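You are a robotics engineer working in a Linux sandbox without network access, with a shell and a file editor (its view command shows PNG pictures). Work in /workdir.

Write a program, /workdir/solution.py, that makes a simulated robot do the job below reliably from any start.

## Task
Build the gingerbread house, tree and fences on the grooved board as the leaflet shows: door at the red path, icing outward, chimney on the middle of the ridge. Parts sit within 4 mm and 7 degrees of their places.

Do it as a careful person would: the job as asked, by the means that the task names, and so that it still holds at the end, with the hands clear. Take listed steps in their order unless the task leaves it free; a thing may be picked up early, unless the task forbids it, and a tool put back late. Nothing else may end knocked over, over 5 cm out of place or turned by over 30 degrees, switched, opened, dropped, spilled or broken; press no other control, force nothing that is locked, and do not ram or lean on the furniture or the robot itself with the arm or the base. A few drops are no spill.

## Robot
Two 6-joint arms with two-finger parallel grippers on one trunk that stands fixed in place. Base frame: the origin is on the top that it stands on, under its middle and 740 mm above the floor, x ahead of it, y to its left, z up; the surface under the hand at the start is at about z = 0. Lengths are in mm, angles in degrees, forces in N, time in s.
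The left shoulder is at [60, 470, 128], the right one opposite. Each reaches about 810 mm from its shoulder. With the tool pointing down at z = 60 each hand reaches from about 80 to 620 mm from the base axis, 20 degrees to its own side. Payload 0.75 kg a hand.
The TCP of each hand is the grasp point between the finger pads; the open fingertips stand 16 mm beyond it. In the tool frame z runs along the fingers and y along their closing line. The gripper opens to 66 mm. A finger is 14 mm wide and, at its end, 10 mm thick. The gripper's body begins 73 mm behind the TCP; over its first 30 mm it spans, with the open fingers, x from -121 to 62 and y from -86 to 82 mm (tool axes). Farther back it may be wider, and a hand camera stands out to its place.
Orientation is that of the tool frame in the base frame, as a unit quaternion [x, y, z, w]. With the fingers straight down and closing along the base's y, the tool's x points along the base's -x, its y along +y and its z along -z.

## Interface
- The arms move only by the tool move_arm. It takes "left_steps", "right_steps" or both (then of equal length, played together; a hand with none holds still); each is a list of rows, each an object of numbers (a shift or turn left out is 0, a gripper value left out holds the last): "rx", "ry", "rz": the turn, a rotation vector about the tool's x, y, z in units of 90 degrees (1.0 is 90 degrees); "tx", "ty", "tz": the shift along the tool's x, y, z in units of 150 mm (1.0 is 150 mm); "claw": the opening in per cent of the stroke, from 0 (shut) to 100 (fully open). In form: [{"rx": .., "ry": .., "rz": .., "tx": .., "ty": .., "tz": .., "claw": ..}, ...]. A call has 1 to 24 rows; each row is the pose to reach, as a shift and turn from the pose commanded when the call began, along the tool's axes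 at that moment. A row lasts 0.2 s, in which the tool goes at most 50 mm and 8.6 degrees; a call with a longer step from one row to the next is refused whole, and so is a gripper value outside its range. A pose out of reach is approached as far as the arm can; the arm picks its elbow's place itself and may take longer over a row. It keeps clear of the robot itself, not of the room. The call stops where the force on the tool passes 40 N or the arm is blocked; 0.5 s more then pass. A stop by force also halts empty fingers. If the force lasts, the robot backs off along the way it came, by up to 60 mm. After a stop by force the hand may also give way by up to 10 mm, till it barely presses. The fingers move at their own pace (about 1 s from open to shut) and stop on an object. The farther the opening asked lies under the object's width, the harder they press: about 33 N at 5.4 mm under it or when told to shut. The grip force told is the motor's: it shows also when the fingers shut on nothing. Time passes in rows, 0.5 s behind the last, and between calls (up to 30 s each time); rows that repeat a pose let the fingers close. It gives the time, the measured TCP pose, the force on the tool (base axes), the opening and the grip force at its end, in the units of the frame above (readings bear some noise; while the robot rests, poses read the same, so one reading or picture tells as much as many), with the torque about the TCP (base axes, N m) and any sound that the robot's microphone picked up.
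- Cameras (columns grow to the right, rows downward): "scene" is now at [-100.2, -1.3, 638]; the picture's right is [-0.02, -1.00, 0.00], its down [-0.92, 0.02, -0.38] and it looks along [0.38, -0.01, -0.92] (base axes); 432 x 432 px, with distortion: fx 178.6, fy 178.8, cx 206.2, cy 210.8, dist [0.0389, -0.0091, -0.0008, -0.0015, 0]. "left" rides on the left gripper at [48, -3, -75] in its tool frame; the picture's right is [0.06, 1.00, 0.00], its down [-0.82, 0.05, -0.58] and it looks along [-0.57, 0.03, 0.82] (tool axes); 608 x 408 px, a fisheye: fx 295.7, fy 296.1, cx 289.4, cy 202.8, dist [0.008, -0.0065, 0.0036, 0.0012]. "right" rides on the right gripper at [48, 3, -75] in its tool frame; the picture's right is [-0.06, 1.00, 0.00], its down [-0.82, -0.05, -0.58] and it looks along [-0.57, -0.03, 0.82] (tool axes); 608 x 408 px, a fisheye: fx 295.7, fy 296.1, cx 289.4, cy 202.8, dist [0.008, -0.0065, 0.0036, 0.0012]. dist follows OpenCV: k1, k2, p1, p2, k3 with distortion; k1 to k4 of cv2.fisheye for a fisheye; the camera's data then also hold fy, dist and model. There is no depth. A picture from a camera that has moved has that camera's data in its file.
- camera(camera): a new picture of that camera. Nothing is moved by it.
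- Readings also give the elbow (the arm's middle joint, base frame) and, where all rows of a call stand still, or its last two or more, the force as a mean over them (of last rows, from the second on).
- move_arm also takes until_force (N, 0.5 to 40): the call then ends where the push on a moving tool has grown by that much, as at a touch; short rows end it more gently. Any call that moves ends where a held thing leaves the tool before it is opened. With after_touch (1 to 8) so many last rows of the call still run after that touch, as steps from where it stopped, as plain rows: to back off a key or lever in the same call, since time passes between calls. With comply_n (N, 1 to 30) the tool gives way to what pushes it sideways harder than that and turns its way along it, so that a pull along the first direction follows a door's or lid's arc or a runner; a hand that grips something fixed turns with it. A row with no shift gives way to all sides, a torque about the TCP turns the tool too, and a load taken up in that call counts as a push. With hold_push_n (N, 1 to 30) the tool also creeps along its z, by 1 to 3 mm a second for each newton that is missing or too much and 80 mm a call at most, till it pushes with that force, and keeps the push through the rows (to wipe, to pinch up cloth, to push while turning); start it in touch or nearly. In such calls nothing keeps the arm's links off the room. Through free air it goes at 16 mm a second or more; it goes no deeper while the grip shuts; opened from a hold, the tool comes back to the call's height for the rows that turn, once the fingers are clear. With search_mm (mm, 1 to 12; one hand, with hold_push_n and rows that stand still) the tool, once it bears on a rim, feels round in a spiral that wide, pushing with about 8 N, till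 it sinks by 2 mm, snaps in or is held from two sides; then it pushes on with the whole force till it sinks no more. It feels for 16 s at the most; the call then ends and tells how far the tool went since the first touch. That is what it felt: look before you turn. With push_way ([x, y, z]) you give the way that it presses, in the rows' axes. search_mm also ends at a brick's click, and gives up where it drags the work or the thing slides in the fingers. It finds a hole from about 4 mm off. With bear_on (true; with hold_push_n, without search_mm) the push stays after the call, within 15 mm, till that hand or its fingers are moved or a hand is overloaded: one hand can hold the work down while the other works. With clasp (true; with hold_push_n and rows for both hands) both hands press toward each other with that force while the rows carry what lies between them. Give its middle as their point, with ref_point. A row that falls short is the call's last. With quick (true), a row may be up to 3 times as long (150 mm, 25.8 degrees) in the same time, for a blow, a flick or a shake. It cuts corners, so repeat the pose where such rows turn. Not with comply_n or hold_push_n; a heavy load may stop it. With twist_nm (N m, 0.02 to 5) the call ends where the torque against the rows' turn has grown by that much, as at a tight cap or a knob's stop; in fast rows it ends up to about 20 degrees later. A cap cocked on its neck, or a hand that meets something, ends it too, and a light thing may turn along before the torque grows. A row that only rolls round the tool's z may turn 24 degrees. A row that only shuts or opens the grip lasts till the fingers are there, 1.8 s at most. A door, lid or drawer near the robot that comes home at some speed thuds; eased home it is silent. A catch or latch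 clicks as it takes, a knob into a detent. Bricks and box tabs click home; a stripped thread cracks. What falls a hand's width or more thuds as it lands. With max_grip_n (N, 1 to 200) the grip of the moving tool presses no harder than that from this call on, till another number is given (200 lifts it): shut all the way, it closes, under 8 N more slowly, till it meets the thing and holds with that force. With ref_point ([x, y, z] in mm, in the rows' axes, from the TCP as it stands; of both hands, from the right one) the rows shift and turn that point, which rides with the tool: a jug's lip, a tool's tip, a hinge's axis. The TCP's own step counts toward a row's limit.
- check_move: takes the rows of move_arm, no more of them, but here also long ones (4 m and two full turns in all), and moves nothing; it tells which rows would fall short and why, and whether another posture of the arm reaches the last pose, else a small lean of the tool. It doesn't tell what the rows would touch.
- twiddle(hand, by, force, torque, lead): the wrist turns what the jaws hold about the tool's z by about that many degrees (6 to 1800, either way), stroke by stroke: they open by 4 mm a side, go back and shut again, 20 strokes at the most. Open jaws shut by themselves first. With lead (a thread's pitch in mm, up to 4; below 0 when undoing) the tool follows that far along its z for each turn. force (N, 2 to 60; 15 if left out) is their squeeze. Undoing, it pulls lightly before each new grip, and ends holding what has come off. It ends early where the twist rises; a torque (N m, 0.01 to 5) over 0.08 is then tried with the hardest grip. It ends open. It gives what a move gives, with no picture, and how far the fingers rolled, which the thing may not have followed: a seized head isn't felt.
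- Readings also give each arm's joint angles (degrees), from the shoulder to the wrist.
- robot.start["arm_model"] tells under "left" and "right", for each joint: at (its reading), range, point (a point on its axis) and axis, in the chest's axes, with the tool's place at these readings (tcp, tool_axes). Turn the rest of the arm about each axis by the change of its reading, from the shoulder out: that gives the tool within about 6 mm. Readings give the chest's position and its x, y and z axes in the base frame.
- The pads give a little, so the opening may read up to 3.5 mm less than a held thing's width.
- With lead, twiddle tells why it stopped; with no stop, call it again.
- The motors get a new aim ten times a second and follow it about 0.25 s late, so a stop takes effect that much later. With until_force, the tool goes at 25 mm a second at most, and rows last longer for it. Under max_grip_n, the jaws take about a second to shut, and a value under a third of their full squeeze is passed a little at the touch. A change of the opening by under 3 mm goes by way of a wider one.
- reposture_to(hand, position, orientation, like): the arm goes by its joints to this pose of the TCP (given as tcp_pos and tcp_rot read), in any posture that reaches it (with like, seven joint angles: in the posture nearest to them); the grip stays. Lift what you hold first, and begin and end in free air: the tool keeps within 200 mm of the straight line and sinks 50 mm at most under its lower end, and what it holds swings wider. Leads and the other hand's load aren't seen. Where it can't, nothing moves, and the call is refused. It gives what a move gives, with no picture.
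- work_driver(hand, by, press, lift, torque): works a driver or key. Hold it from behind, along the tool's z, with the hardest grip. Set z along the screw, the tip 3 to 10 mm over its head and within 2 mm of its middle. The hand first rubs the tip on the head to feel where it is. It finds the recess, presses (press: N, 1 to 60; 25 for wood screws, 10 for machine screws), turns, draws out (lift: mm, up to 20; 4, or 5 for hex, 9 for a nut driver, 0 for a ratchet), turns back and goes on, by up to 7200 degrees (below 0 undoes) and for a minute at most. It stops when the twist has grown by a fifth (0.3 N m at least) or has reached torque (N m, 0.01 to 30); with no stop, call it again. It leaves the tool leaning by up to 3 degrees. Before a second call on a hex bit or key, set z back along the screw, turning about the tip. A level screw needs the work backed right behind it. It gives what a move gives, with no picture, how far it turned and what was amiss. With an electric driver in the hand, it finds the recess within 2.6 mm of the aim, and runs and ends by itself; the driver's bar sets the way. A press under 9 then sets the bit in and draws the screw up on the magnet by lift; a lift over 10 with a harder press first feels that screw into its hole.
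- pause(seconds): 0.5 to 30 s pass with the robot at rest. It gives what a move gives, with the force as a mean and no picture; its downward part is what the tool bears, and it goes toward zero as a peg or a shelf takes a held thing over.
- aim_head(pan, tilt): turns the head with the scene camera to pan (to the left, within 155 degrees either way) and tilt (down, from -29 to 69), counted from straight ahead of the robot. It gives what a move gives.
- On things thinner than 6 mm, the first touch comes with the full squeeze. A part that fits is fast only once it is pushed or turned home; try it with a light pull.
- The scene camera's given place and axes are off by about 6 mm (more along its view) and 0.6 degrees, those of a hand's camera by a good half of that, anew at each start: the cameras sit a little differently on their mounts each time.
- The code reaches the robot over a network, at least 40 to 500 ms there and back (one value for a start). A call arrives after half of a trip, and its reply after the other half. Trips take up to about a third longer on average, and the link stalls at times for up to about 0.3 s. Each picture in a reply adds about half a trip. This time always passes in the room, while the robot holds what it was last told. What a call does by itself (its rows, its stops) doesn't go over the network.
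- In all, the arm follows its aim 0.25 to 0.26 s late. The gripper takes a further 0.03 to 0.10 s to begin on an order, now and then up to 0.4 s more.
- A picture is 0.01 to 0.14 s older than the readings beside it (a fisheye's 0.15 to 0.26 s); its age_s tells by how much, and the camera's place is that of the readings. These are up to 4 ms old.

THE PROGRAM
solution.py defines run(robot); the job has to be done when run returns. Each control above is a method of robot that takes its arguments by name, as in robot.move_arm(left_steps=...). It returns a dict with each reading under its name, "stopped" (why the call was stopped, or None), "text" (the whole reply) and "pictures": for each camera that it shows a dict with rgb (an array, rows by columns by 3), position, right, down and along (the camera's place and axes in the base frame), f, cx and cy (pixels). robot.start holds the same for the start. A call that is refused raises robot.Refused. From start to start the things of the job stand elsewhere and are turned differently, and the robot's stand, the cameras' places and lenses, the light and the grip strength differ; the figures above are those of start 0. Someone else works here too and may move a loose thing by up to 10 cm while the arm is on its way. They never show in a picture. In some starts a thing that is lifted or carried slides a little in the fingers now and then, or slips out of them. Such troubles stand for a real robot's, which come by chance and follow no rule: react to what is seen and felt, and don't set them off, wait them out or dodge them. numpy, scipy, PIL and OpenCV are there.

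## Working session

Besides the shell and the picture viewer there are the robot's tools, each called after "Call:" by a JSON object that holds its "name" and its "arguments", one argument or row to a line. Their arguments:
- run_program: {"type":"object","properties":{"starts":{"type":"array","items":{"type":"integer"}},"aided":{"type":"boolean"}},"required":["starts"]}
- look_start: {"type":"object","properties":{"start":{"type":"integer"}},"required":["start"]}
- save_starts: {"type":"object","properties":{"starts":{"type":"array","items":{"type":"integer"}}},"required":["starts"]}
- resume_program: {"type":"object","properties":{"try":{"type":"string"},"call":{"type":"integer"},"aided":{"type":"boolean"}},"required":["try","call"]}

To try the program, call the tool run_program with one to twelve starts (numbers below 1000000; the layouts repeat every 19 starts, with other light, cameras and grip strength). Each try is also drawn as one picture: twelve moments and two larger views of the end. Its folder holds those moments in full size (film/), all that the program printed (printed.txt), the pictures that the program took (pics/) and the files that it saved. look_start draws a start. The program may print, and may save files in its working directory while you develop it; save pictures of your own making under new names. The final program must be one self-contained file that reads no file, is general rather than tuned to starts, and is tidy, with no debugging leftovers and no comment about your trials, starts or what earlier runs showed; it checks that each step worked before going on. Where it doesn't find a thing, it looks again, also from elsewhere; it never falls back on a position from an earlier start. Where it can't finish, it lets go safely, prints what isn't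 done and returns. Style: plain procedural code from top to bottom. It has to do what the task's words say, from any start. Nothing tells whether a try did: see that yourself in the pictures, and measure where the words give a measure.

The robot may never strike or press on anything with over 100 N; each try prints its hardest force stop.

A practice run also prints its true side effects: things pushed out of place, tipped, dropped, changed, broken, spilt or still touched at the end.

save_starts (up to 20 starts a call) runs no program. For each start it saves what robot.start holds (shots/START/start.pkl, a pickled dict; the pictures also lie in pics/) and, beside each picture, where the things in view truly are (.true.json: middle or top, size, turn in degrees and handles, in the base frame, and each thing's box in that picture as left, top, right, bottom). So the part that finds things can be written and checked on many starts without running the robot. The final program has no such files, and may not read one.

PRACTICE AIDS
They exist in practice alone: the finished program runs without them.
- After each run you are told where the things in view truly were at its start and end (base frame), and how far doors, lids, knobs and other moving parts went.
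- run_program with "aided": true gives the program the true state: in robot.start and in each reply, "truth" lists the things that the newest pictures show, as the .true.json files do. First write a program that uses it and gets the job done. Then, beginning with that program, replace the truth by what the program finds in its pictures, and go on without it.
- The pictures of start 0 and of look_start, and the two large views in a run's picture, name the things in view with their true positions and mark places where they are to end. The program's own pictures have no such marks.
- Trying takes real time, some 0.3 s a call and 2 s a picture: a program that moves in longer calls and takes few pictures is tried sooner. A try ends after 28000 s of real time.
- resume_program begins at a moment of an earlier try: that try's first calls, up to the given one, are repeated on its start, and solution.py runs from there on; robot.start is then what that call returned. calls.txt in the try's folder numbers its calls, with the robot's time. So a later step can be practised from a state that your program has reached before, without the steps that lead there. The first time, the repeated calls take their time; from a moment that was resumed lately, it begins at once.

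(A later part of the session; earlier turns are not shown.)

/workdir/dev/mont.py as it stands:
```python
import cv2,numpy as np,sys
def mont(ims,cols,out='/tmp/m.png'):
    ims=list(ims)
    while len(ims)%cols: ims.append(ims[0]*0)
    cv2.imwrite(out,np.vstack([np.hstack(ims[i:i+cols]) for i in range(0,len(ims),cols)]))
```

View /tmp/m.png

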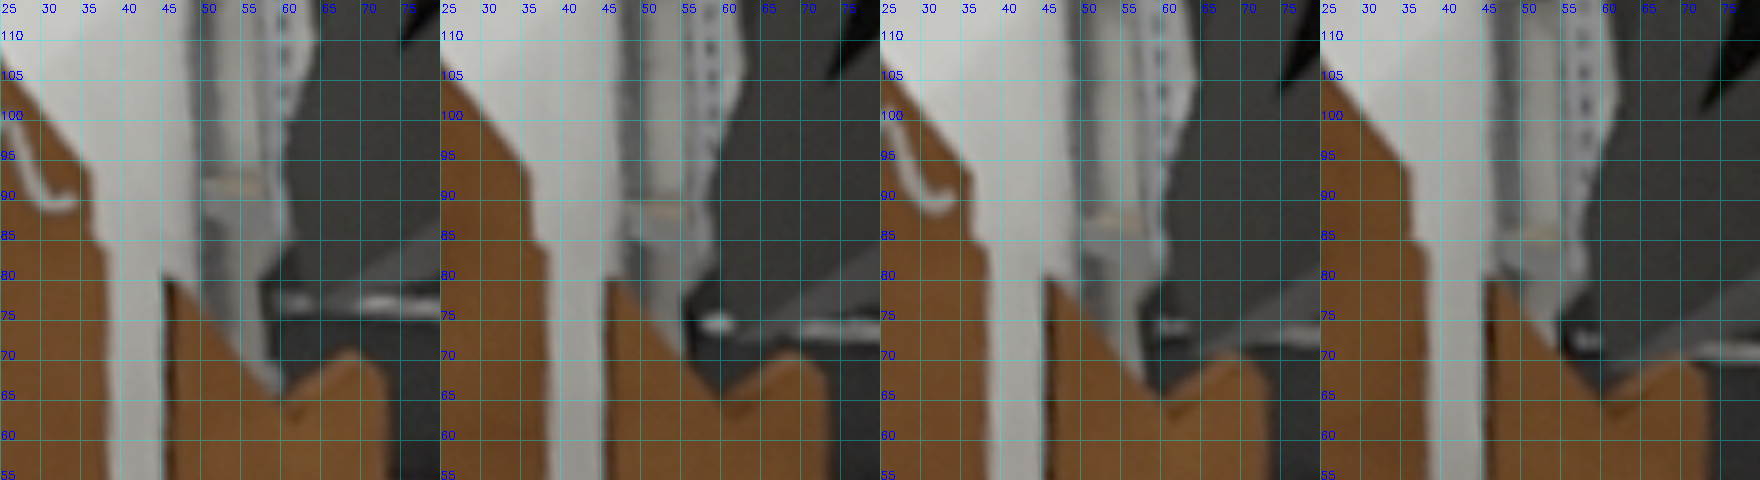

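```bash
cd /workdir && ls -la . src dev runs && cat src/a_math.py
```

```text
.:
total 48
drwxr-xr-x  8 agent agent 4096 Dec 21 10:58 .
drwxr-xr-x 22 root  root  4096 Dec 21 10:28 ..
drwxr-xr-x  2 agent agent 4096 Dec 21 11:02 dev
drwxr-xr-x  2 agent agent 4096 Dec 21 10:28 pics
drwxr-xr-x  8 agent agent 4096 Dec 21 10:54 runs
drwxr-xr-x 21 agent agent 4096 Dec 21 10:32 shots
-rw-r--r--  1 agent agent 8763 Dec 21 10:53 solution.py
drwxr-xr-x  2 agent agent 4096 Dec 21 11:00 src
drwxr-xr-x  3 agent agent 4096 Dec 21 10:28 start0

dev:
total 40
drwxr-xr-x 2 agent agent 4096 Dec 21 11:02 .
drwxr-xr-x 8 agent agent 4096 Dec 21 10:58 ..
-rw-r--r-- 1 agent agent 2125 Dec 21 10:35 base0.py
-rw-r--r-- 1 agent agent 2758 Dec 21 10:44 base1.py
-rw-r--r-- 1 agent agent 2490 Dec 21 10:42 geo.py
-rw-r--r-- 1 agent agent 1468 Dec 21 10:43 kin.py
-rw-r--r-- 1 agent agent 1572 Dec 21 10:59 lib.py
-rw-r--r-- 1 agent agent   80 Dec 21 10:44 mk.sh
-rw-r--r-- 1 agent agent  219 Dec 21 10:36 mont.py
-rw-r--r-- 1 agent agent 1881 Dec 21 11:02 shape.py

runs:
total 32
drwxr-xr-x 8 agent agent 4096 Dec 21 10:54 .
drwxr-xr-x 8 agent agent 4096 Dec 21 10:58 ..
drwxr-xr-x 4 agent agent 4096 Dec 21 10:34 002_start0
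drwxr-xr-x 4 agent agent 4096 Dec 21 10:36 003_start0
drwxr-xr-x 4 agent agent 4096 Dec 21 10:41 004_start0
drwxr-xr-x 4 agent agent 4096 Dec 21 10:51 005_start0
drwxr-xr-x 4 agent agent 4096 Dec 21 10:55 006_start0
drwxr-xr-x 4 agent agent 4096 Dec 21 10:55 006_start14

src:
total 36
drwxr-xr-x 2 agent agent  4096 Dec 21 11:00 .
drwxr-xr-x 8 agent agent  4096 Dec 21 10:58 ..
-rw-r--r-- 1 agent agent  2937 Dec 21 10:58 a_math.py
-rw-r--r-- 1 agent agent  8114 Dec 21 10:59 b_models.py
-rw-r--r-- 1 agent agent 10215 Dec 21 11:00 c_vision.py
-rw-r--r-- 1 agent agent  2807 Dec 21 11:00 d_arms.py
"""Builds the gingerbread house, the tree and the fences on the grooved board.

Every thing is a small prism model whose pose is fitted to the edges in the hand cameras' pictures. The board
also serves to calibrate the soft arms. One hand carries a part while the other watches it go in.
Lengths are in mm, angles in degrees; poses are 4 x 4 matrices.
"""
import itertools

import cv2
import numpy as np
from scipy.ndimage import map_coordinates
from scipy.spatial.transform import Rotation

# ---------------------------------------------------------------- poses and cameras


def pose(p=(0, 0, 0), R=np.eye(3)):
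    T = np.eye(4)
    T[:3, :3], T[:3, 3] = R, p
    return T


def twist(v):
    """The pose of a shift v[:3] and a rotation vector v[3:]."""
    return pose(v[:3], cv2.Rodrigues(np.radians(np.array(v[3:], float)))[0])


def untwist(T):
    return np.r_[T[:3, 3], Rotation.from_matrix(T[:3, :3]).as_rotvec(degrees=True)]


def shift(x=0.0, y=0.0, z=0.0):
    return pose((x, y, z))


def turn(x=0.0, y=0.0, z=0.0):
    return twist((0, 0, 0, x, y, z))


def inv(T):
    return pose(-T[:3, :3].T @ T[:3, 3], T[:3, :3].T)


def apply(T, points):
    return np.asarray(points, float) @ T[:3, :3].T + T[:3, 3]


def unit(v):
    return v / (np.linalg.norm(v, axis=-1, keepdims=True) + 1e-12)


def gap(A, B):
    """Distance and angle between two poses."""
    v = untwist(inv(A) @ B)
    return np.linalg.norm(v[:3]), np.linalg.norm(v[3:])


def heading(T):
    return np.degrees(np.arctan2(T[1, 0], T[0, 0]))


def frame(p, columns):
    u, _, v = np.linalg.svd(np.array(columns, float).T)
    return pose(p, u @ v)


def camera_pose(pic):
    return frame(pic["position"], (pic["right"], pic["down"], pic["along"]))


def project(pic, X):
    """Pixels of points given in the camera's frame."""
    k = pic["dist"]
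    if pic["model"] == "fisheye":
        r = np.hypot(X[..., 0], X[..., 1]) + 1e-9
        t = np.minimum(np.arctan2(r, X[..., 2]), 1.5)
        s = t * (1 + t ** 2 * (k[0] + t ** 2 * (k[1] + t ** 2 * (k[2] + t ** 2 * k[3])))) / r
        x, y = X[..., 0] * s, X[..., 1] * s
    else:
        x0, y0 = (np.clip(X[..., i] / np.maximum(X[..., 2], 1), -1.6, 1.6) for i in (0, 1))
        r2 = x0 ** 2 + y0 ** 2
        s = 1 + r2 * (k[0] + r2 * (k[1] + r2 * k[4]))
        x = x0 * s + 2 * k[2] * x0 * y0 + k[3] * (r2 + 2 * x0 ** 2)
        y = y0 * s + 2 * k[3] * x0 * y0 + k[2] * (r2 + 2 * y0 ** 2)
    return np.stack([pic["f"] * x + pic["cx"], pic["fy"] * y + pic["cy"]], -1)


def pixel_rays(pic, uv):
    """Unit rays, in the camera's frame, through pixels of a hand camera."""
    x, y, k = (uv[..., 0] - pic["cx"]) / pic["f"], (uv[..., 1] - pic["cy"]) / pic["fy"], pic["dist"]
    t = d = np.hypot(x, y) + 1e-9
    for _ in range(4):
        t = d / (1 + t ** 2 * (k[0] + t ** 2 * (k[1] + t ** 2 * (k[2] + t ** 2 * k[3]))))
    return np.stack([np.sin(t) * x / d, np.sin(t) * y / d, np.cos(t)], -1)
```

```bash
cd /workdir && cat src/b_models.py
```

```text
# ---------------------------------------------------------------- models
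# A plate's frame has its origin in the middle of the lower edge, z up and the icing toward -y.

THICK = 7.0
UPRIGHT = turn(x=90)
GROOVES = ((-40, -20, 72.7), (-40, 70, 72.7), (-100, -76, 25.7), (20, -76, 25.7), (92, 35, 12.7))
GROOVE_HALF, CHAMFER = 3.85, 2.0
SLOPE = 50.0
HALF_OUTLINES = {
    "gable": [(70.5, 0), (72, 1.5), (72, 69), (68, 72), (59.5, 65.5), (45.5, 82), (45.5, 42), (37.5, 42),
              (37.5, 83.5), (36, 85), (36, 94), (0, 137)],
    "wall": [(38.5, 0), (41, 2.5), (41, 28), (49, 28), (49, 2.5), (51.5, 0), (62.5, 0), (62.5, 56)],
    "roof": [(62, 0), (62, 93)],
    "fence": [(23.5, 0), (25, 1.5), (25, 14), (34, 14), (34, 42), (27, 49), (20, 42), (20, 36), (16, 36), (16, 42),
              (9, 49), (2, 42), (2, 36)],
    "lower": [(10.5, 0), (12, 1.5), (12, 22), (32, 22), (18, 46), (26, 46), (13, 70), (6.5, 70), (4, 67.5), (4, 45)],
    "upper": [(4, 31), (4, 2.5), (6.5, 0), (12, 0), (12, 8), (32, 8), (18, 32), (26, 32), (13, 56), (17.5, 56),
              (0, 86)],
    "chimney": [(0, 20), (17, 0), (18, 0), (18, 49)],
}
DOOR = [(-13, 18), (13, 18)] + [(13 * np.cos(a), 45 + 13 * np.sin(a)) for a in np.linspace(0, np.pi, 9)]
WINDOW = [(11 * np.cos(a), 50 + 11 * np.sin(a)) for a in np.linspace(0, 2 * np.pi, 12, endpoint=False)]
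KNOB_AT, KNOB_RADIUS, KNOB_HEIGHT = 46.5, 9.0, 18.0


def mirrored(half):
    return list(half) + [(-x, z) for x, z in half[::-1] if x]


def rectangle(x0, x1, y0, y1):
    return [(x0, y0), (x1, y0), (x1, y1), (x0, y1)]


def prism(outline, z0, z1, colour, at=np.eye(4), hole=None, tracked=True):
    """An anticlockwise outline in the x-y plane of the frame `at`, drawn out from z0 to z1."""
    loops = [np.array(outline, float)] + ([np.array(hole, float)[::-1]] if hole else [])
    a, b = np.vstack(loops), np.vstack([np.roll(loop, -1, 0) for loop in loops])
    return dict(loops=loops, a=a, b=b, low=np.r_[a.min(0), z0], high=np.r_[a.max(0), z1], at=at, colour=colour,
                tracked=tracked)


def edge_samples(a, b, face, side, kind, spacing):
    """Rows of point, direction, the normals of the two faces that meet there, and the kind of edge."""
    a, b = np.array(a, float), np.array(b, float)
    length = np.linalg.norm(b - a)
    if length < 3.5:
        return []
    count = max(1, int((length - 2) / spacing))
    places = 1 + (np.arange(count) + 0.5) * (length - 2) / count
    return [np.r_[a + (b - a) * s / length, (b - a) / length, face, side, KINDS.index(kind)] for s in places]


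KINDS = ("ginger", "green", "wood", "red", "white", "groove", "chamfer")


def prism_edges(pr, spacing):
    rows, z0, z1 = [], pr["low"][2], pr["high"][2]
    for loop in pr["loops"]:
        ways = unit(np.roll(loop, -1, 0) - loop)
        normals = np.c_[ways[:, 1], -ways[:, 0], np.zeros(len(loop))]
        for i, (a, b) in enumerate(zip(loop, np.roll(loop, -1, 0))):
            rows += edge_samples((*a, z1), (*b, z1), (0, 0, 1), normals[i], pr["colour"], spacing)
            rows += edge_samples((*a, z0), (*b, z0), (0, 0, -1), normals[i], pr["colour"], spacing)
            if np.cross(normals[i - 1], normals[i])[2] > 0:
                rows += edge_samples((*a, z0), (*a, z1), normals[i - 1], normals[i], pr["colour"], spacing)
    rows = np.array(rows)
    rows[:, :3] = apply(pr["at"], rows[:, :3])
    for i in (3, 6, 9):
        rows[:, i:i + 3] = rows[:, i:i + 3] @ pr["at"][:3, :3].T
    return rows


def inside_outline(pr, xy):
    a, b, x, y = pr["a"], pr["b"], xy[:, :1], xy[:, 1:2]
    spans = (a[:, 1] > y) != (b[:, 1] > y)
    cut = a[:, 0] + (y - a[:, 1]) * (b[:, 0] - a[:, 0]) / (b[:, 1] - a[:, 1] + 1e-12)
    return (spans & (x < cut)).sum(1) % 2 == 1


def model(prisms, spacing=2.5, marks=()):
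    edges = [prism_edges(pr, spacing) for pr in prisms if pr["tracked"]] + ([np.array(marks)] if marks else [])
    return dict(prisms=prisms, edges=np.vstack(edges))


def plate(name, colour="ginger", hole=None, extra=()):
    slab = prism(mirrored(HALF_OUTLINES[name]), -THICK / 2, THICK / 2, colour, UPRIGHT, hole)
    return model([slab, *extra])


def board_model():
    marks, up = [], np.array([0, 0, 1.0])

    def ring(corners, z, kind):
        for a, b in zip(corners, corners[1:] + corners[:1]):
            out = unit(np.array([b[1] - a[1], a[0] - b[0], 0.0]))
            sloped = unit(up - out)
            face, side = {"red": (up, out), "chamfer": (up, sloped), "groove": (sloped, -out)}[kind]
            marks.extend(edge_samples((*a, z), (*b, z), face, side, kind, 4))

    ring(rectangle(-55, -25, -99, -27), 0.2, "red")
    for x, y, half in GROOVES:
        ring(rectangle(x - half, x + half, y - GROOVE_HALF, y + GROOVE_HALF), -CHAMFER, "groove")
        w, h = half + CHAMFER, GROOVE_HALF + CHAMFER
        ring(rectangle(x - w, x + w, y - h, y + h), 0, "chamfer")
    return model([prism(rectangle(-140, 140, -100, 100), -20, 0, "white")], 4, marks)


def make_models():
    ring = [(KNOB_RADIUS * np.cos(a), KNOB_AT + KNOB_RADIUS * np.sin(a)) for a in np.arange(12) * np.pi / 6]
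    knob = prism(ring, THICK / 2, THICK / 2 + KNOB_HEIGHT, "red", UPRIGHT, tracked=False)
    stack = prism(mirrored(HALF_OUTLINES["chimney"]), -10.5, 10.5, "ginger", UPRIGHT)
    cap = prism(rectangle(-19.5, 19.5, -12, 12), 49, 53, "white", tracked=False)
    return {
        "board": board_model(),
        "wall rack": model([prism(rectangle(-85, 85, -105, 105), -18, 0, "wood")], 4),
        "roof rack": model([prism(rectangle(-100, 100, -105, 105), -18, 0, "wood")], 4),
        "door gable": plate("gable", hole=DOOR), "window gable": plate("gable", hole=WINDOW),
        "wall": plate("wall"), "roof": plate("roof", extra=[knob]), "fence": plate("fence"),
        "lower tree": plate("lower", "green"), "upper tree": plate("upper", "green"),
        "chimney": model([stack, cap], 2),
    }


MODELS = make_models()


def cast(pr, T, eye, rays):
    """How far each ray from `eye` goes to a prism of a thing at T (inf where it misses)."""
    back = inv(T @ pr["at"])
    o, d = apply(back, eye), rays @ back[:3, :3].T + 1e-9
    t0, t1 = (pr["low"] - o) / d, (pr["high"] - o) / d
    near, far = np.minimum(t0, t1), np.maximum(t0, t1)
    result = np.full(len(rays), np.inf)
    m = np.flatnonzero(np.maximum(near.max(1), 0) < far.min(1))
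    if len(m):
        d, enter, leave = d[m], near[m, 2], far[m, 2]
        on_cap = inside_outline(pr, o[:2] + d[:, :2] * enter[:, None]) & (enter > 0)
        e, w = pr["b"] - pr["a"], pr["a"] - o[:2]
        det = d[:, :1] * e[:, 1] - d[:, 1:2] * e[:, 0] + 1e-12
        t = (w[:, 0] * e[:, 1] - w[:, 1] * e[:, 0]) / det
        s = (w[:, 0] * d[:, 1:2] - w[:, 1] * d[:, :1]) / det
        t[(s < 0) | (s > 1) | (t < np.maximum(enter, 0)[:, None]) | (t > leave[:, None])] = np.inf
        result[m] = np.where(on_cap, enter, t.min(1))
    return result


def first_hits(things, eye, rays):
    """Depth and colour index of what each ray meets first, among (model, pose) pairs."""
    depth, colour = np.full(len(rays), np.inf), np.full(len(rays), -1)
    for shape, T in things:
        for pr in shape["prisms"]:
            t = cast(pr, T, eye, rays)
            colour[t < depth] = KINDS.index(pr["colour"])
            depth = np.minimum(depth, t)
    return depth, colour


def finger_boxes(opening):
    """Both fingers as stacks of eight-cornered slices, in the tool's frame."""
    zs = np.array([16.5, 8, 0, -10, -20, -30, -40, -50, -62, -73])
    wide = np.interp(-zs, (-16, 0, 20, 40, 50, 62, 73), (6, 11, 16.5, 24, 28, 27, 20))
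    thick = np.interp(-zs, (-16, 0, 25, 45, 73), (5, 12, 22, 27, 27))
    return [np.array([(sx * wide[k], side * (opening / 2 + out * thick[k]), zs[k])
                      for k in (i, i + 1) for sx in (-1, 1) for out in (0, 1)])
            for side in (-1, 1) for i in range(len(zs) - 1)]


BODY_BOXES = [np.array(list(itertools.product(*spans)), float) for spans in (
    ((-22, 22), (-86, 86), (-73, -103)), ((-36, 34), (-38, 38), (-78, -215)),
    ((-121, -36), (-23, 23), (-87, -147)), ((34, 62), (-12, 12), (-61, -90)))]
```

```bash
cd /workdir && cat src/c_vision.py src/d_arms.py
```

```text
# ---------------------------------------------------------------- fitting models to pictures


def ramp(x, low, high):
    return np.clip((x - low) / (high - low), 0, 1)


def colour_ratios(rgb):
    logs = np.log(cv2.GaussianBlur(rgb, (0, 0), 0.6) + 6)
    return logs[..., 0] - logs[..., 1], logs[..., 1] - logs[..., 2]


def colour_cast(pic):
    """The tint of a camera, taken from the bright and nearly grey pixels."""
    rgb = pic["rgb"].astype(np.float32)
    a, b = colour_ratios(rgb)
    grey = (rgb.mean(2) > np.percentile(rgb.mean(2), 75)) & (abs(a) < 0.25) & (abs(b) < 0.25)
    return np.median(a[grey]), np.median(b[grey])


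def make_view(pic, tint):
    """A picture with, for each colour of the models, a map of how well each pixel fits it."""
    rgb = pic["rgb"].astype(np.float32)
    a, b = colour_ratios(rgb)
    a, b = a - tint[0], b - tint[1]
    value = rgb.mean(2)
    warm, off = 0.64 * a + 0.77 * b, 0.77 * a - 0.64 * b
    brown = ramp(-abs(off + 0.03), -0.28, -0.18) * ramp(value, 14, 22)
    grey = ramp(-np.hypot(a, b), -0.26, -0.16)
    maps = dict(ginger=brown * ramp(warm, 0.55, 0.67), wood=brown * ramp(warm, 0.24, 0.38) * ramp(-warm, -0.67, -0.55),
                green=ramp(-a, 0.25, 0.42) * ramp(b + 0.45 * a, 0.07, 0.16) * ramp(value, 14, 22),
                red=ramp(off, 0.28, 0.45) * ramp(a, 0.4, 0.55), grey=grey, light=np.log(value + 6))
    return dict(pic=pic, rgb=rgb, maps=maps, hidden=np.zeros(value.shape, np.uint8))


def hide_boxes(view, boxes, to_camera, margin):
    """Marks what parts of a hand cover in the picture."""
    mask = np.zeros_like(view["hidden"])
    for box in boxes:
        X = apply(to_camera, ((box[:, None] + box[None]) / 2).reshape(-1, 3))
        if X[:, 2].max() > 0:
            cv2.fillConvexPoly(mask, cv2.convexHull(project(view["pic"], X[X[:, 2] > 0]).round().astype(np.int32)), 1)
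    view["hidden"] |= cv2.dilate(mask, cv2.getStructuringElement(cv2.MORPH_ELLIPSE, (2 * margin + 1,) * 2))


def in_sight(view, uv, border=6):
    rows, columns = view["hidden"].shape
    u, v = uv[..., 0].round().astype(int), uv[..., 1].round().astype(int)
    within = (u >= border) & (u < columns - border) & (v >= border) & (v < rows - border)
    return within & (view["hidden"][v.clip(0, rows - 1), u.clip(0, columns - 1)] == 0)


def lookup(image, uv):
    return cv2.remap(image, uv[..., 0].astype(np.float32), uv[..., 1].astype(np.float32), cv2.INTER_LINEAR,
                     borderMode=cv2.BORDER_REPLICATE)


def visible_edges(view, camera, shape, T, things):
    """The edge samples of one thing that should show in a view, with their pixels and outward normals."""
    pic, edges, to_camera = view["pic"], shape["edges"], inv(camera) @ T
    sight = unit(inv(to_camera)[:3, 3] - edges[:, :3])
    face, side, kind = (sight * edges[:, 6:9]).sum(1), (sight * edges[:, 9:12]).sum(1), edges[:, 12].astype(int)
    flat = kind >= KINDS.index("red")
    top_rim = (kind == KINDS.index("white")) & (edges[:, 8] > 0.9) & ((side < 0) | (side > 0.2))
    marks = flat & (kind != KINDS.index("white"))
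    chosen = np.where(flat, (face > 0.15) & (top_rim | marks), face * side < 0)
    edges, kind, flat = edges[chosen], kind[chosen], flat[chosen]
    X = apply(to_camera, edges[:, :3])
    uv = project(pic, X)
    way = project(pic, apply(to_camera, edges[:, :3] + edges[:, 3:6])) - uv
    normal = unit(way[:, ::-1] * (1, -1))
    outward = edges[:, 9:12] + edges[:, 6:9] * ~flat[:, None]
    outward[flat, 2] = 0
    normal *= np.sign(((project(pic, apply(to_camera, edges[:, :3] + 0.2 * outward)) - uv) * normal).sum(1))[:, None]
    ok = (X[:, 2] > 10) & in_sight(view, uv) & (np.linalg.norm(way, axis=1) * np.linalg.norm(X, axis=1) > 90)
    edges, kind, flat, X, uv, normal = (v[ok] for v in (edges, kind, flat, X, uv, normal))
    probes = np.vstack([pixel_rays(pic, uv + normal * s) for s in (-2.5, -0.7, 1, 3.5)]) @ camera[:3, :3].T
    depth, colour = (v.reshape(4, -1) for v in first_hits(things, camera[:3, 3], probes))
    distance = np.linalg.norm(X, axis=1)
    bare = (colour[:2] == KINDS.index("white")).all(0) & np.isin(colour[2:], (-1, KINDS.index("white"))).all(0)
    alone = (colour[:2] == kind).all(0) & (colour[2:] != kind).all(0) & (depth[1:] > distance - 6).all(0)
    ok = np.where(flat, bare | ((kind == KINDS.index("white")) & (colour[:2] == kind).all(0)
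                                & (depth[2:] > distance).all(0)), alone)
    return dict(P=edges[ok, :3], kind=kind[ok], uv=uv[ok], normal=normal[ok])


def find_edges(view, seen, reach):
    """Searches along each sample's normal; gives the offsets in pixels, NaN where no such edge is near."""
    steps = np.arange(-reach - 3, reach + 3.1, 0.5)
    uv = seen["uv"][:, None] + seen["normal"][:, None] * steps[:, None]
    maps, kind = view["maps"], seen["kind"]
    score = np.zeros((len(uv), len(steps) - 12))
    for k in np.unique(kind):
        m, name = kind == k, KINDS[k]
        if name in maps:
            fit = lookup(maps[name], uv[m])
            score[m] = (fit[:, 1:-11] + fit[:, 4:-8] - fit[:, 8:-4] - fit[:, 11:-1]) / 2
        else:
            light, grey = lookup(maps["light"], uv[m]), lookup(maps["grey"], uv[m])
            drop = light[:, 4:-8] - light[:, 8:-4]
            if name == "white":
                score[m] = np.minimum(drop, 0.5) * 5 * grey[:, 1:-11] * ramp(light[:, 2:-10], 4.3, 4.6)
            elif name == "groove" or reach < 2:
                score[m] = drop * 3 * grey[:, 1:-11] * grey[:, 11:-1]
    clear = in_sight(view, uv, 2)
    score *= clear[:, 1:-11] & clear[:, 11:-1]
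    best = (score * (1 - 0.4 * (steps[6:-6] / reach) ** 2)).argmax(1)
    found = score[np.arange(len(uv)), best] > 0.45
    fine = np.arange(-2.5, 2.6, 0.25)
    uv = seen["uv"][:, None] + seen["normal"][:, None] * (steps[best + 6][:, None] + fine)[..., None]
    colours = np.stack([map_coordinates(view["rgb"][..., c], [uv[..., 1], uv[..., 0]], order=1) for c in range(3)], -1)
    contrast = colours[:, 0] - colours[:, -1]
    profile = (colours * unit(contrast)[:, None]).sum(2)
    slope = profile[:, :-4] - profile[:, 4:]
    weight = np.maximum(slope - 0.6 * slope.max(1, keepdims=True), 0)
    offset = steps[best + 6] + (weight * fine[2:-2]).sum(1) / (weight.sum(1) + 1e-9)
    found &= (np.linalg.norm(contrast, axis=1) > 10) & (abs(offset) < reach + 0.3)
    return np.where(found, offset, np.nan)


def node(T, sigma=None, parent=None, shape=None):
    """A pose relative to its parent; sigma tells how far it may be off along and about its own axes."""
    return dict(T=T.copy(), prior=T.copy(), sigma=sigma, parent=parent, shape=shape)


def placed_at(nodes, name):
    n = nodes[name]
    return n["T"] if n["parent"] is None else placed_at(nodes, n["parent"]) @ n["T"]


def lineage(nodes, name):
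    return [] if name is None else [name] + lineage(nodes, nodes[name]["parent"])


def edge_rows(nodes, free, view, camera, name, seen, target):
    """Residuals of matched edge samples and their derivatives by the free poses."""
    C, W = placed_at(nodes, camera), apply(placed_at(nodes, name), seen["P"])
    X = apply(inv(C), W)
    uv = project(view["pic"], X)
    grad = np.stack([((project(view["pic"], X + 0.05 * e) - uv) * seen["normal"]).sum(1) for e in np.eye(3)], 1)
    grad = grad @ C[:3, :3].T / 0.05
    J = np.zeros((len(W), 6 * len(free)))
    for sign, start in ((1, name), (-1, camera)):
        for link in set(lineage(nodes, start)) & set(free):
            T, i = placed_at(nodes, link), 6 * free.index(link)
            J[:, i:i + 6] += sign * np.c_[grad @ T[:3, :3], np.radians(np.cross(W - T[:3, 3], grad) @ T[:3, :3])]
    return ((target - uv) * seen["normal"]).sum(1), J


def fit(nodes, views, tracked, reaches=(8, 4, 2, 1.5)):
    """Moves the free nodes till the tracked things' edges lie on those in the views ({camera node: view}).

    Each node is then told how many of its samples should show, how many do, and how well its pose is known.
    """
    free = [name for name, n in nodes.items() if n["sigma"] is not None]
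    stiffness = np.concatenate([1 / np.array(nodes[name]["sigma"], float) ** 2 for name in free])
    for reach in reaches:
        things = [(n["shape"], placed_at(nodes, name)) for name, n in nodes.items() if n["shape"]]
        matches = []
        for name in tracked:
            nodes[name].update(shown=0, matched=0)
            for camera, view in views.items():
                seen = visible_edges(view, placed_at(nodes, camera), nodes[name]["shape"], placed_at(nodes, name), things)
                if len(seen["P"]):
                    offset = find_edges(view, seen, reach)
                    nodes[name]["shown"] += (seen["kind"] != KINDS.index("chamfer")).sum()
                    seen = {key: value[np.isfinite(offset)] for key, value in seen.items()}
                    target = seen["uv"] + seen["normal"] * offset[np.isfinite(offset), None]
                    matches.append((view, camera, name, seen, target))
        for scale in np.geomspace(reach, max(0.5, reach / 5), 4):
            data = np.zeros((len(stiffness),) * 2)
            pull = -stiffness * np.concatenate([untwist(inv(nodes[name]["prior"]) @ nodes[name]["T"]) for name in free])
            for match in matches:
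                r, J = edge_rows(nodes, free, *match)
                weight = 1 / (1 + (r / scale) ** 2) ** 2 / max(1, scale) ** 2
                data += (J * weight[:, None]).T @ J
                pull += J.T @ (weight * r)
            covariance = np.linalg.inv(data + np.diag(stiffness))
            for name, step in zip(free, (covariance @ pull).reshape(-1, 6)):
                nodes[name]["T"] = nodes[name]["T"] @ twist(step)
    for match in matches:
        good = (abs(edge_rows(nodes, free, *match)[0]) < 1) & (match[3]["kind"] != KINDS.index("chamfer"))
        nodes[match[2]]["matched"] += good.sum()
    for i, name in enumerate(free):
        block = slice(6 * i, 6 * i + 6)
        nodes[name].update(spread=np.sqrt(np.diag(covariance)[block]), information=data[block, block])


def support(n):
    """The share of a fitted thing's edge samples that were found in the pictures."""
    return n["matched"] / max(n["shown"], 15)


# ---------------------------------------------------------------- arms: kinematics and calibration

HANDS = ("left", "right")
JOINTS = [0, 1, 3, 4, 5, 6]
ARMS = {}
# How far the readings may be off: joint zeros, joints' give per N m of weight, the camera's mount.
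ERROR_SIGMA = np.array([1.5] * 6 + [0.02, 0.1, 0.2, 1.0, 1.0, 0.02] + [2.5] * 3 + [0.4] * 3)


def cross(a, b):
    return a[..., [1, 2, 0]] * b[..., [2, 0, 1]] - a[..., [2, 0, 1]] * b[..., [1, 2, 0]]


def chain(arm, q):
    """The tool's pose at joint angles q, and a point on each joint's axis and its direction."""
    T, points, axes = np.eye(4), np.zeros((6, 3)), np.zeros((6, 3))
    for i, angle in enumerate(np.radians(q - arm["q0"])):
        p, axis = arm["points"][i], arm["axes"][i]
        points[i], axes[i] = T[:3, :3] @ p + T[:3, 3], T[:3, :3] @ axis
        R = cv2.Rodrigues(axis * angle)[0]
        T = T @ pose(p - R @ p, R)
    return T @ arm["tool"], points, axes


def jacobian(T, points, axes):
    return np.r_[np.radians(cross(axes, T[:3, 3] - points)).T, axes.T]


def weight_torques(arm, q):
    T, points, axes = chain(arm, q)
    middles = np.vstack([(points[1:5] + points[2:6]) / 2, apply(T, (-10, 0, -100))])
    weights = np.outer((0.8, 0.8, 0.4, 0.3, 0.7), (0, 0, -0.00981))
    return np.array([axes[i] @ cross(middles[max(i - 1, 0):] - points[i], weights[max(i - 1, 0):]).sum(0)
                     for i in range(6)])


def bend(arm, q, errors=None):
    """By how much the joints truly stand off their readings."""
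    errors = arm["errors"] if errors is None else errors
    return errors[:6] + errors[6:12] * weight_torques(arm, q)


def true_tool(arm, q):
    return chain(arm, q + bend(arm, q))[0]


def camera_mount(arm):
    return arm["mount"] @ twist(arm["errors"][12:])


def read_joints(arm, reply):
    """The joint readings, refined by the finer reading of the tool's position."""
    q = np.array(reply[arm["hand"] + "_joint angles"], float)[JOINTS]
    T, points, axes = chain(arm, q)
    J = jacobian(T, points, axes)[:3]
    return q + J.T @ np.linalg.solve(J @ J.T + 9 * np.eye(3), reply[arm["hand"] + "_tcp_pos"] - T[:3, 3])


def make_arm(start, hand):
    given, chest = start["arm_model"][hand], frame(start["chest position"], start["chest axes"])
    arm = dict(hand=hand, side=1 if hand == "left" else -1, q0=np.array(given["at"])[JOINTS],
               limits=np.array(given["range"])[JOINTS], points=apply(chest, np.array(given["point"])[JOINTS]),
               axes=unit(np.array(given["axis"])[JOINTS] @ chest[:3, :3].T),
               tool=chest @ frame(given["tcp"], given["tool_axes"]), errors=np.zeros(18), sightings=[])
    arm["mount"] = inv(arm["tool"]) @ camera_pose(start["pictures"][hand])
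    arm["tint"] = colour_cast(start["pictures"][hand])
    return arm
```

```bash
cd /workdir && cat dev/lib.py dev/base1.py dev/mk.sh dev/kin.py
```

```text
import glob,pickle,json,sys,time
for _f in sorted(glob.glob('/workdir/src/*.py')): exec(compile(open(_f).read(),_f,'exec'))
sys.path.insert(0,'/workdir/dev')
from mont import mont
np.set_printoptions(suppress=True,linewidth=220,precision=2)
def loadpic(f):
    p=json.load(open(f.replace('.png','.json'))); p['rgb']=cv2.imread(f)[:,:,::-1].copy(); return p
def overlay(nodes,cam,view,tracked,s=2,reach=1.5,allpts=False):
    im=cv2.resize(np.ascontiguousarray(view['pic']['rgb'][:,:,::-1]),None,fx=s,fy=s,interpolation=cv2.INTER_CUBIC)
    im=(255*(im/255.)**.75).astype('u1')
    cs,_=cv2.findContours(cv2.resize(view['hidden'],None,fx=s,fy=s,interpolation=0),cv2.RETR_LIST,cv2.CHAIN_APPROX_NONE); cv2.drawContours(im,cs,-1,(255,128,0),1)
    things=[(n['shape'],placed_at(nodes,k)) for k,n in nodes.items() if n['shape']]
    for k in tracked:
        if allpts:
            for u in project(view['pic'],apply(inv(placed_at(nodes,cam))@placed_at(nodes,k),nodes[k]['shape']['edges'][:,:3])):
                cv2.circle(im,tuple(((u+.5)*s-.5).round().astype(int)),0,(255,255,0),-1)
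        se=visible_edges(view,placed_at(nodes,cam),nodes[k]['shape'],placed_at(nodes,k),things)
        if not len(se['P']): continue
        o=find_edges(view,se,reach)
        for u,oo in zip(se['uv'],o):
            cv2.circle(im,tuple(((u+.5)*s-.5).round().astype(int)),1,(0,0,255) if np.isnan(oo) else (0,255,0) if abs(oo)<.5 else (0,255,255),-1)
    return np.ascontiguousarray(im[::-1,::-1])
def tcp(r,h): return pose(r[h+'_tcp_pos'],Rotation.from_quat(r[h+'_tcp_rot']).as_matrix())
DOWN = np.array([[-1.,0,0],[0,1,0],[0,0,-1]])
np.set_printoptions(suppress=True,linewidth=200,precision=2)
S = {}
def init(robot):
    S['robot']=robot; S['last']=robot.start; S['log']=[]; S['moves']=[]
    S['arm']={h:arm(robot.start,h) for h in ('left','right')}
    S['q']={h:S['arm'][h]['q0'].copy() for h in ('left','right')}
    S['cmd']={h:meas(robot.start,h) for h in ('left','right')}
def solve(h,T):
    a=S['arm'][h]; sg=1 if h=='left' else -1
    j1=sg*-np.degrees(np.arctan2(T[1,3]-470*sg,T[0,3]-60))
    best=None
    for j7 in (0,120,-120):
        q,e=ik(a,T,[j1,20,70,0,80,j7],40)
        q[5]=(q[5]+180)%360-180
        if e<.1 and q[2]>17 and (q>a['lim'][:,0]+4).all() and (q<a['lim'][:,1]-4).all(): return q
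    return None
def goto(h,p,R,claw=None,step=35,ang=7,hold=2,**kw):
    T=T_(R,p); a=S['arm'][h]; q1=solve(h,T)
    if q1 is None: print('UNREACH',h,p); return None
    q0=S['q'][h]; T0=S['cmd'][h]
    n=max(1,int(np.ceil(max(np.linalg.norm(T[:3,3]-T0[:3,3])/step,abs(q1-q0).max()/5,np.linalg.norm(lg(inv(T0)@T)[3:])/ang))))
    while True:
        Ts=[T_(fk(a,q0+(q1-q0)*i/n)[0][:3,:3],T0[:3,3]+(T[:3,3]-T0[:3,3])*i/n) for i in range(1,n+1)]
        if max(np.linalg.norm(lg(inv(x)@y)[3:]) for x,y in zip([T0]+Ts,Ts))<8: break
        n+=1
    Ts+=[Ts[-1]]*hold
    while Ts:
        ch,Ts=Ts[:24],Ts[24:]
        rows=[dict(zip(('tx','ty','tz','rx','ry','rz'),map(float,lg(inv(S['cmd'][h])@t)/[150,150,150,90,90,90]))) for t in ch]
        if claw is not None:
            for r in rows: r['claw']=claw
        r=S['robot'].move_arm(**{h+'_steps':rows},**kw); S['last']=r
        S['cmd'][h]=ch[-1]
        if r['stopped']:
            print('STOP',r['stopped']); S['cmd'][h]=meas(r,h); S['q'][h]=np.array(r[h+'_joint angles'])[J6]; return r
    S['q'][h]=q1
    S['moves'].append((h,q0,q1,{k:v for k,v in r.items() if k!='truth'}))
    return r
def fine(h,p,R,n=2,**kw):
    p=np.array(p,float); r=goto(h,p,R,**kw); c=p.copy()
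    for i in range(n):
        c+=.7*(p-np.array(r[h+'_tcp_pos'])); r=goto(h,c,R,**kw)
    return r
def grip(h,claw,**kw):
    r=S['robot'].move_arm(**{h+'_steps':[{'claw':claw}]*3},**kw); S['last']=r
    print('grip',h,r[h+'_gripper_width'],r[h+'_grip_force'],r['stopped']); return r
def snap(cam,tag):
    r=S['robot'].camera(camera=cam)
    S['log'].append((tag,cam,r,S['last']))
    return r
def dump():
    pickle.dump(S['log'],open('log.pkl','wb')); pickle.dump(S['moves'],open('moves.pkl','wb'))
CAMP={'left':np.array([48,-3,-75.]),'right':np.array([48,3,-75.])}
def camgoto(h,target,dist,pitch,yaw=0,off=35,**kw):
    R=rz(yaw)@ry(-pitch)@DOWN
    al=R@np.array([-np.sin(np.radians(off)),0,np.cos(np.radians(off))])
    c=np.array(target,float)-al*dist
    return goto(h,c-R@CAMP[h],R,**kw)
(cat dev/geo.py; tail -n +2 dev/kin.py; cat dev/base1.py; cat $1) > solution.py
from geo import *
J6=[0,1,3,4,5,6]
def arm(start,h):
    m=start['arm_model'][h]; c=np.array(start['chest position']); A=np.array(start['chest axes']).T
    ax=np.array(m['axis'])[J6]@A.T; ax/=np.linalg.norm(ax,axis=1)[:,None]
    u,_,v=np.linalg.svd(A@np.array(m['tool_axes']).T)
    return dict(q0=np.array(m['at'])[J6],lim=np.array(m['range'])[J6],pt=np.array(m['point'])[J6]@A.T+c,ax=ax,T0=T_(u@v,A@m['tcp']+c))
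def fk(a,q):
    T=np.eye(4); P=[];X=[]
    for p,x,d in zip(a['pt'],a['ax'],q-a['q0']):
        P.append(ap(T,p)); X.append(T[:3,:3]@x)
        R=cv2.Rodrigues(x*np.radians(d))[0]; T=T@T_(R,p-R@p)
    return T@a['T0'],np.array(P),np.array(X)
def jac(T,P,X):
    return np.r_[np.cross(X,T[:3,3]-P).T*np.pi/180,X.T]
def ik(a,Tg,q,n=20):
    q=np.array(q,float)
    W=np.array([1,1,1,4,4,4.])
    for _ in range(n):
        T,P,X=fk(a,q)
        e=np.r_[Tg[:3,3]-T[:3,3],np.degrees(cv2.Rodrigues(Tg[:3,:3]@T[:3,:3].T)[0].ravel())]*W
        if abs(e).max()<.01: break
        J=jac(T,P,X)*W[:,None]
        d=np.linalg.solve(J.T@J+.01*np.eye(6),J.T@e); q+=d*min(1,20/abs(d).max())
    return q,abs(e).max()
def grav(a,q):
    T,P,X=fk(a,q)
    ms=[(2,.8,(P[1]+P[2])/2),(3,.8,(P[2]+P[3])/2),(4,.4,(P[3]+P[4])/2),(5,.3,(P[4]+P[5])/2),(6,.7,ap(T,[-10,0,-100]))]
    return np.array([sum(X[i]@np.cross(c-P[i],[0,0,-9.81*m])/1000 for k,m,c in ms if k>i) for i in range(6)])
def meas(r,h): return T_(Rot.from_quat(r[h+'_tcp_rot']).as_matrix(),r[h+'_tcp_pos'])
```

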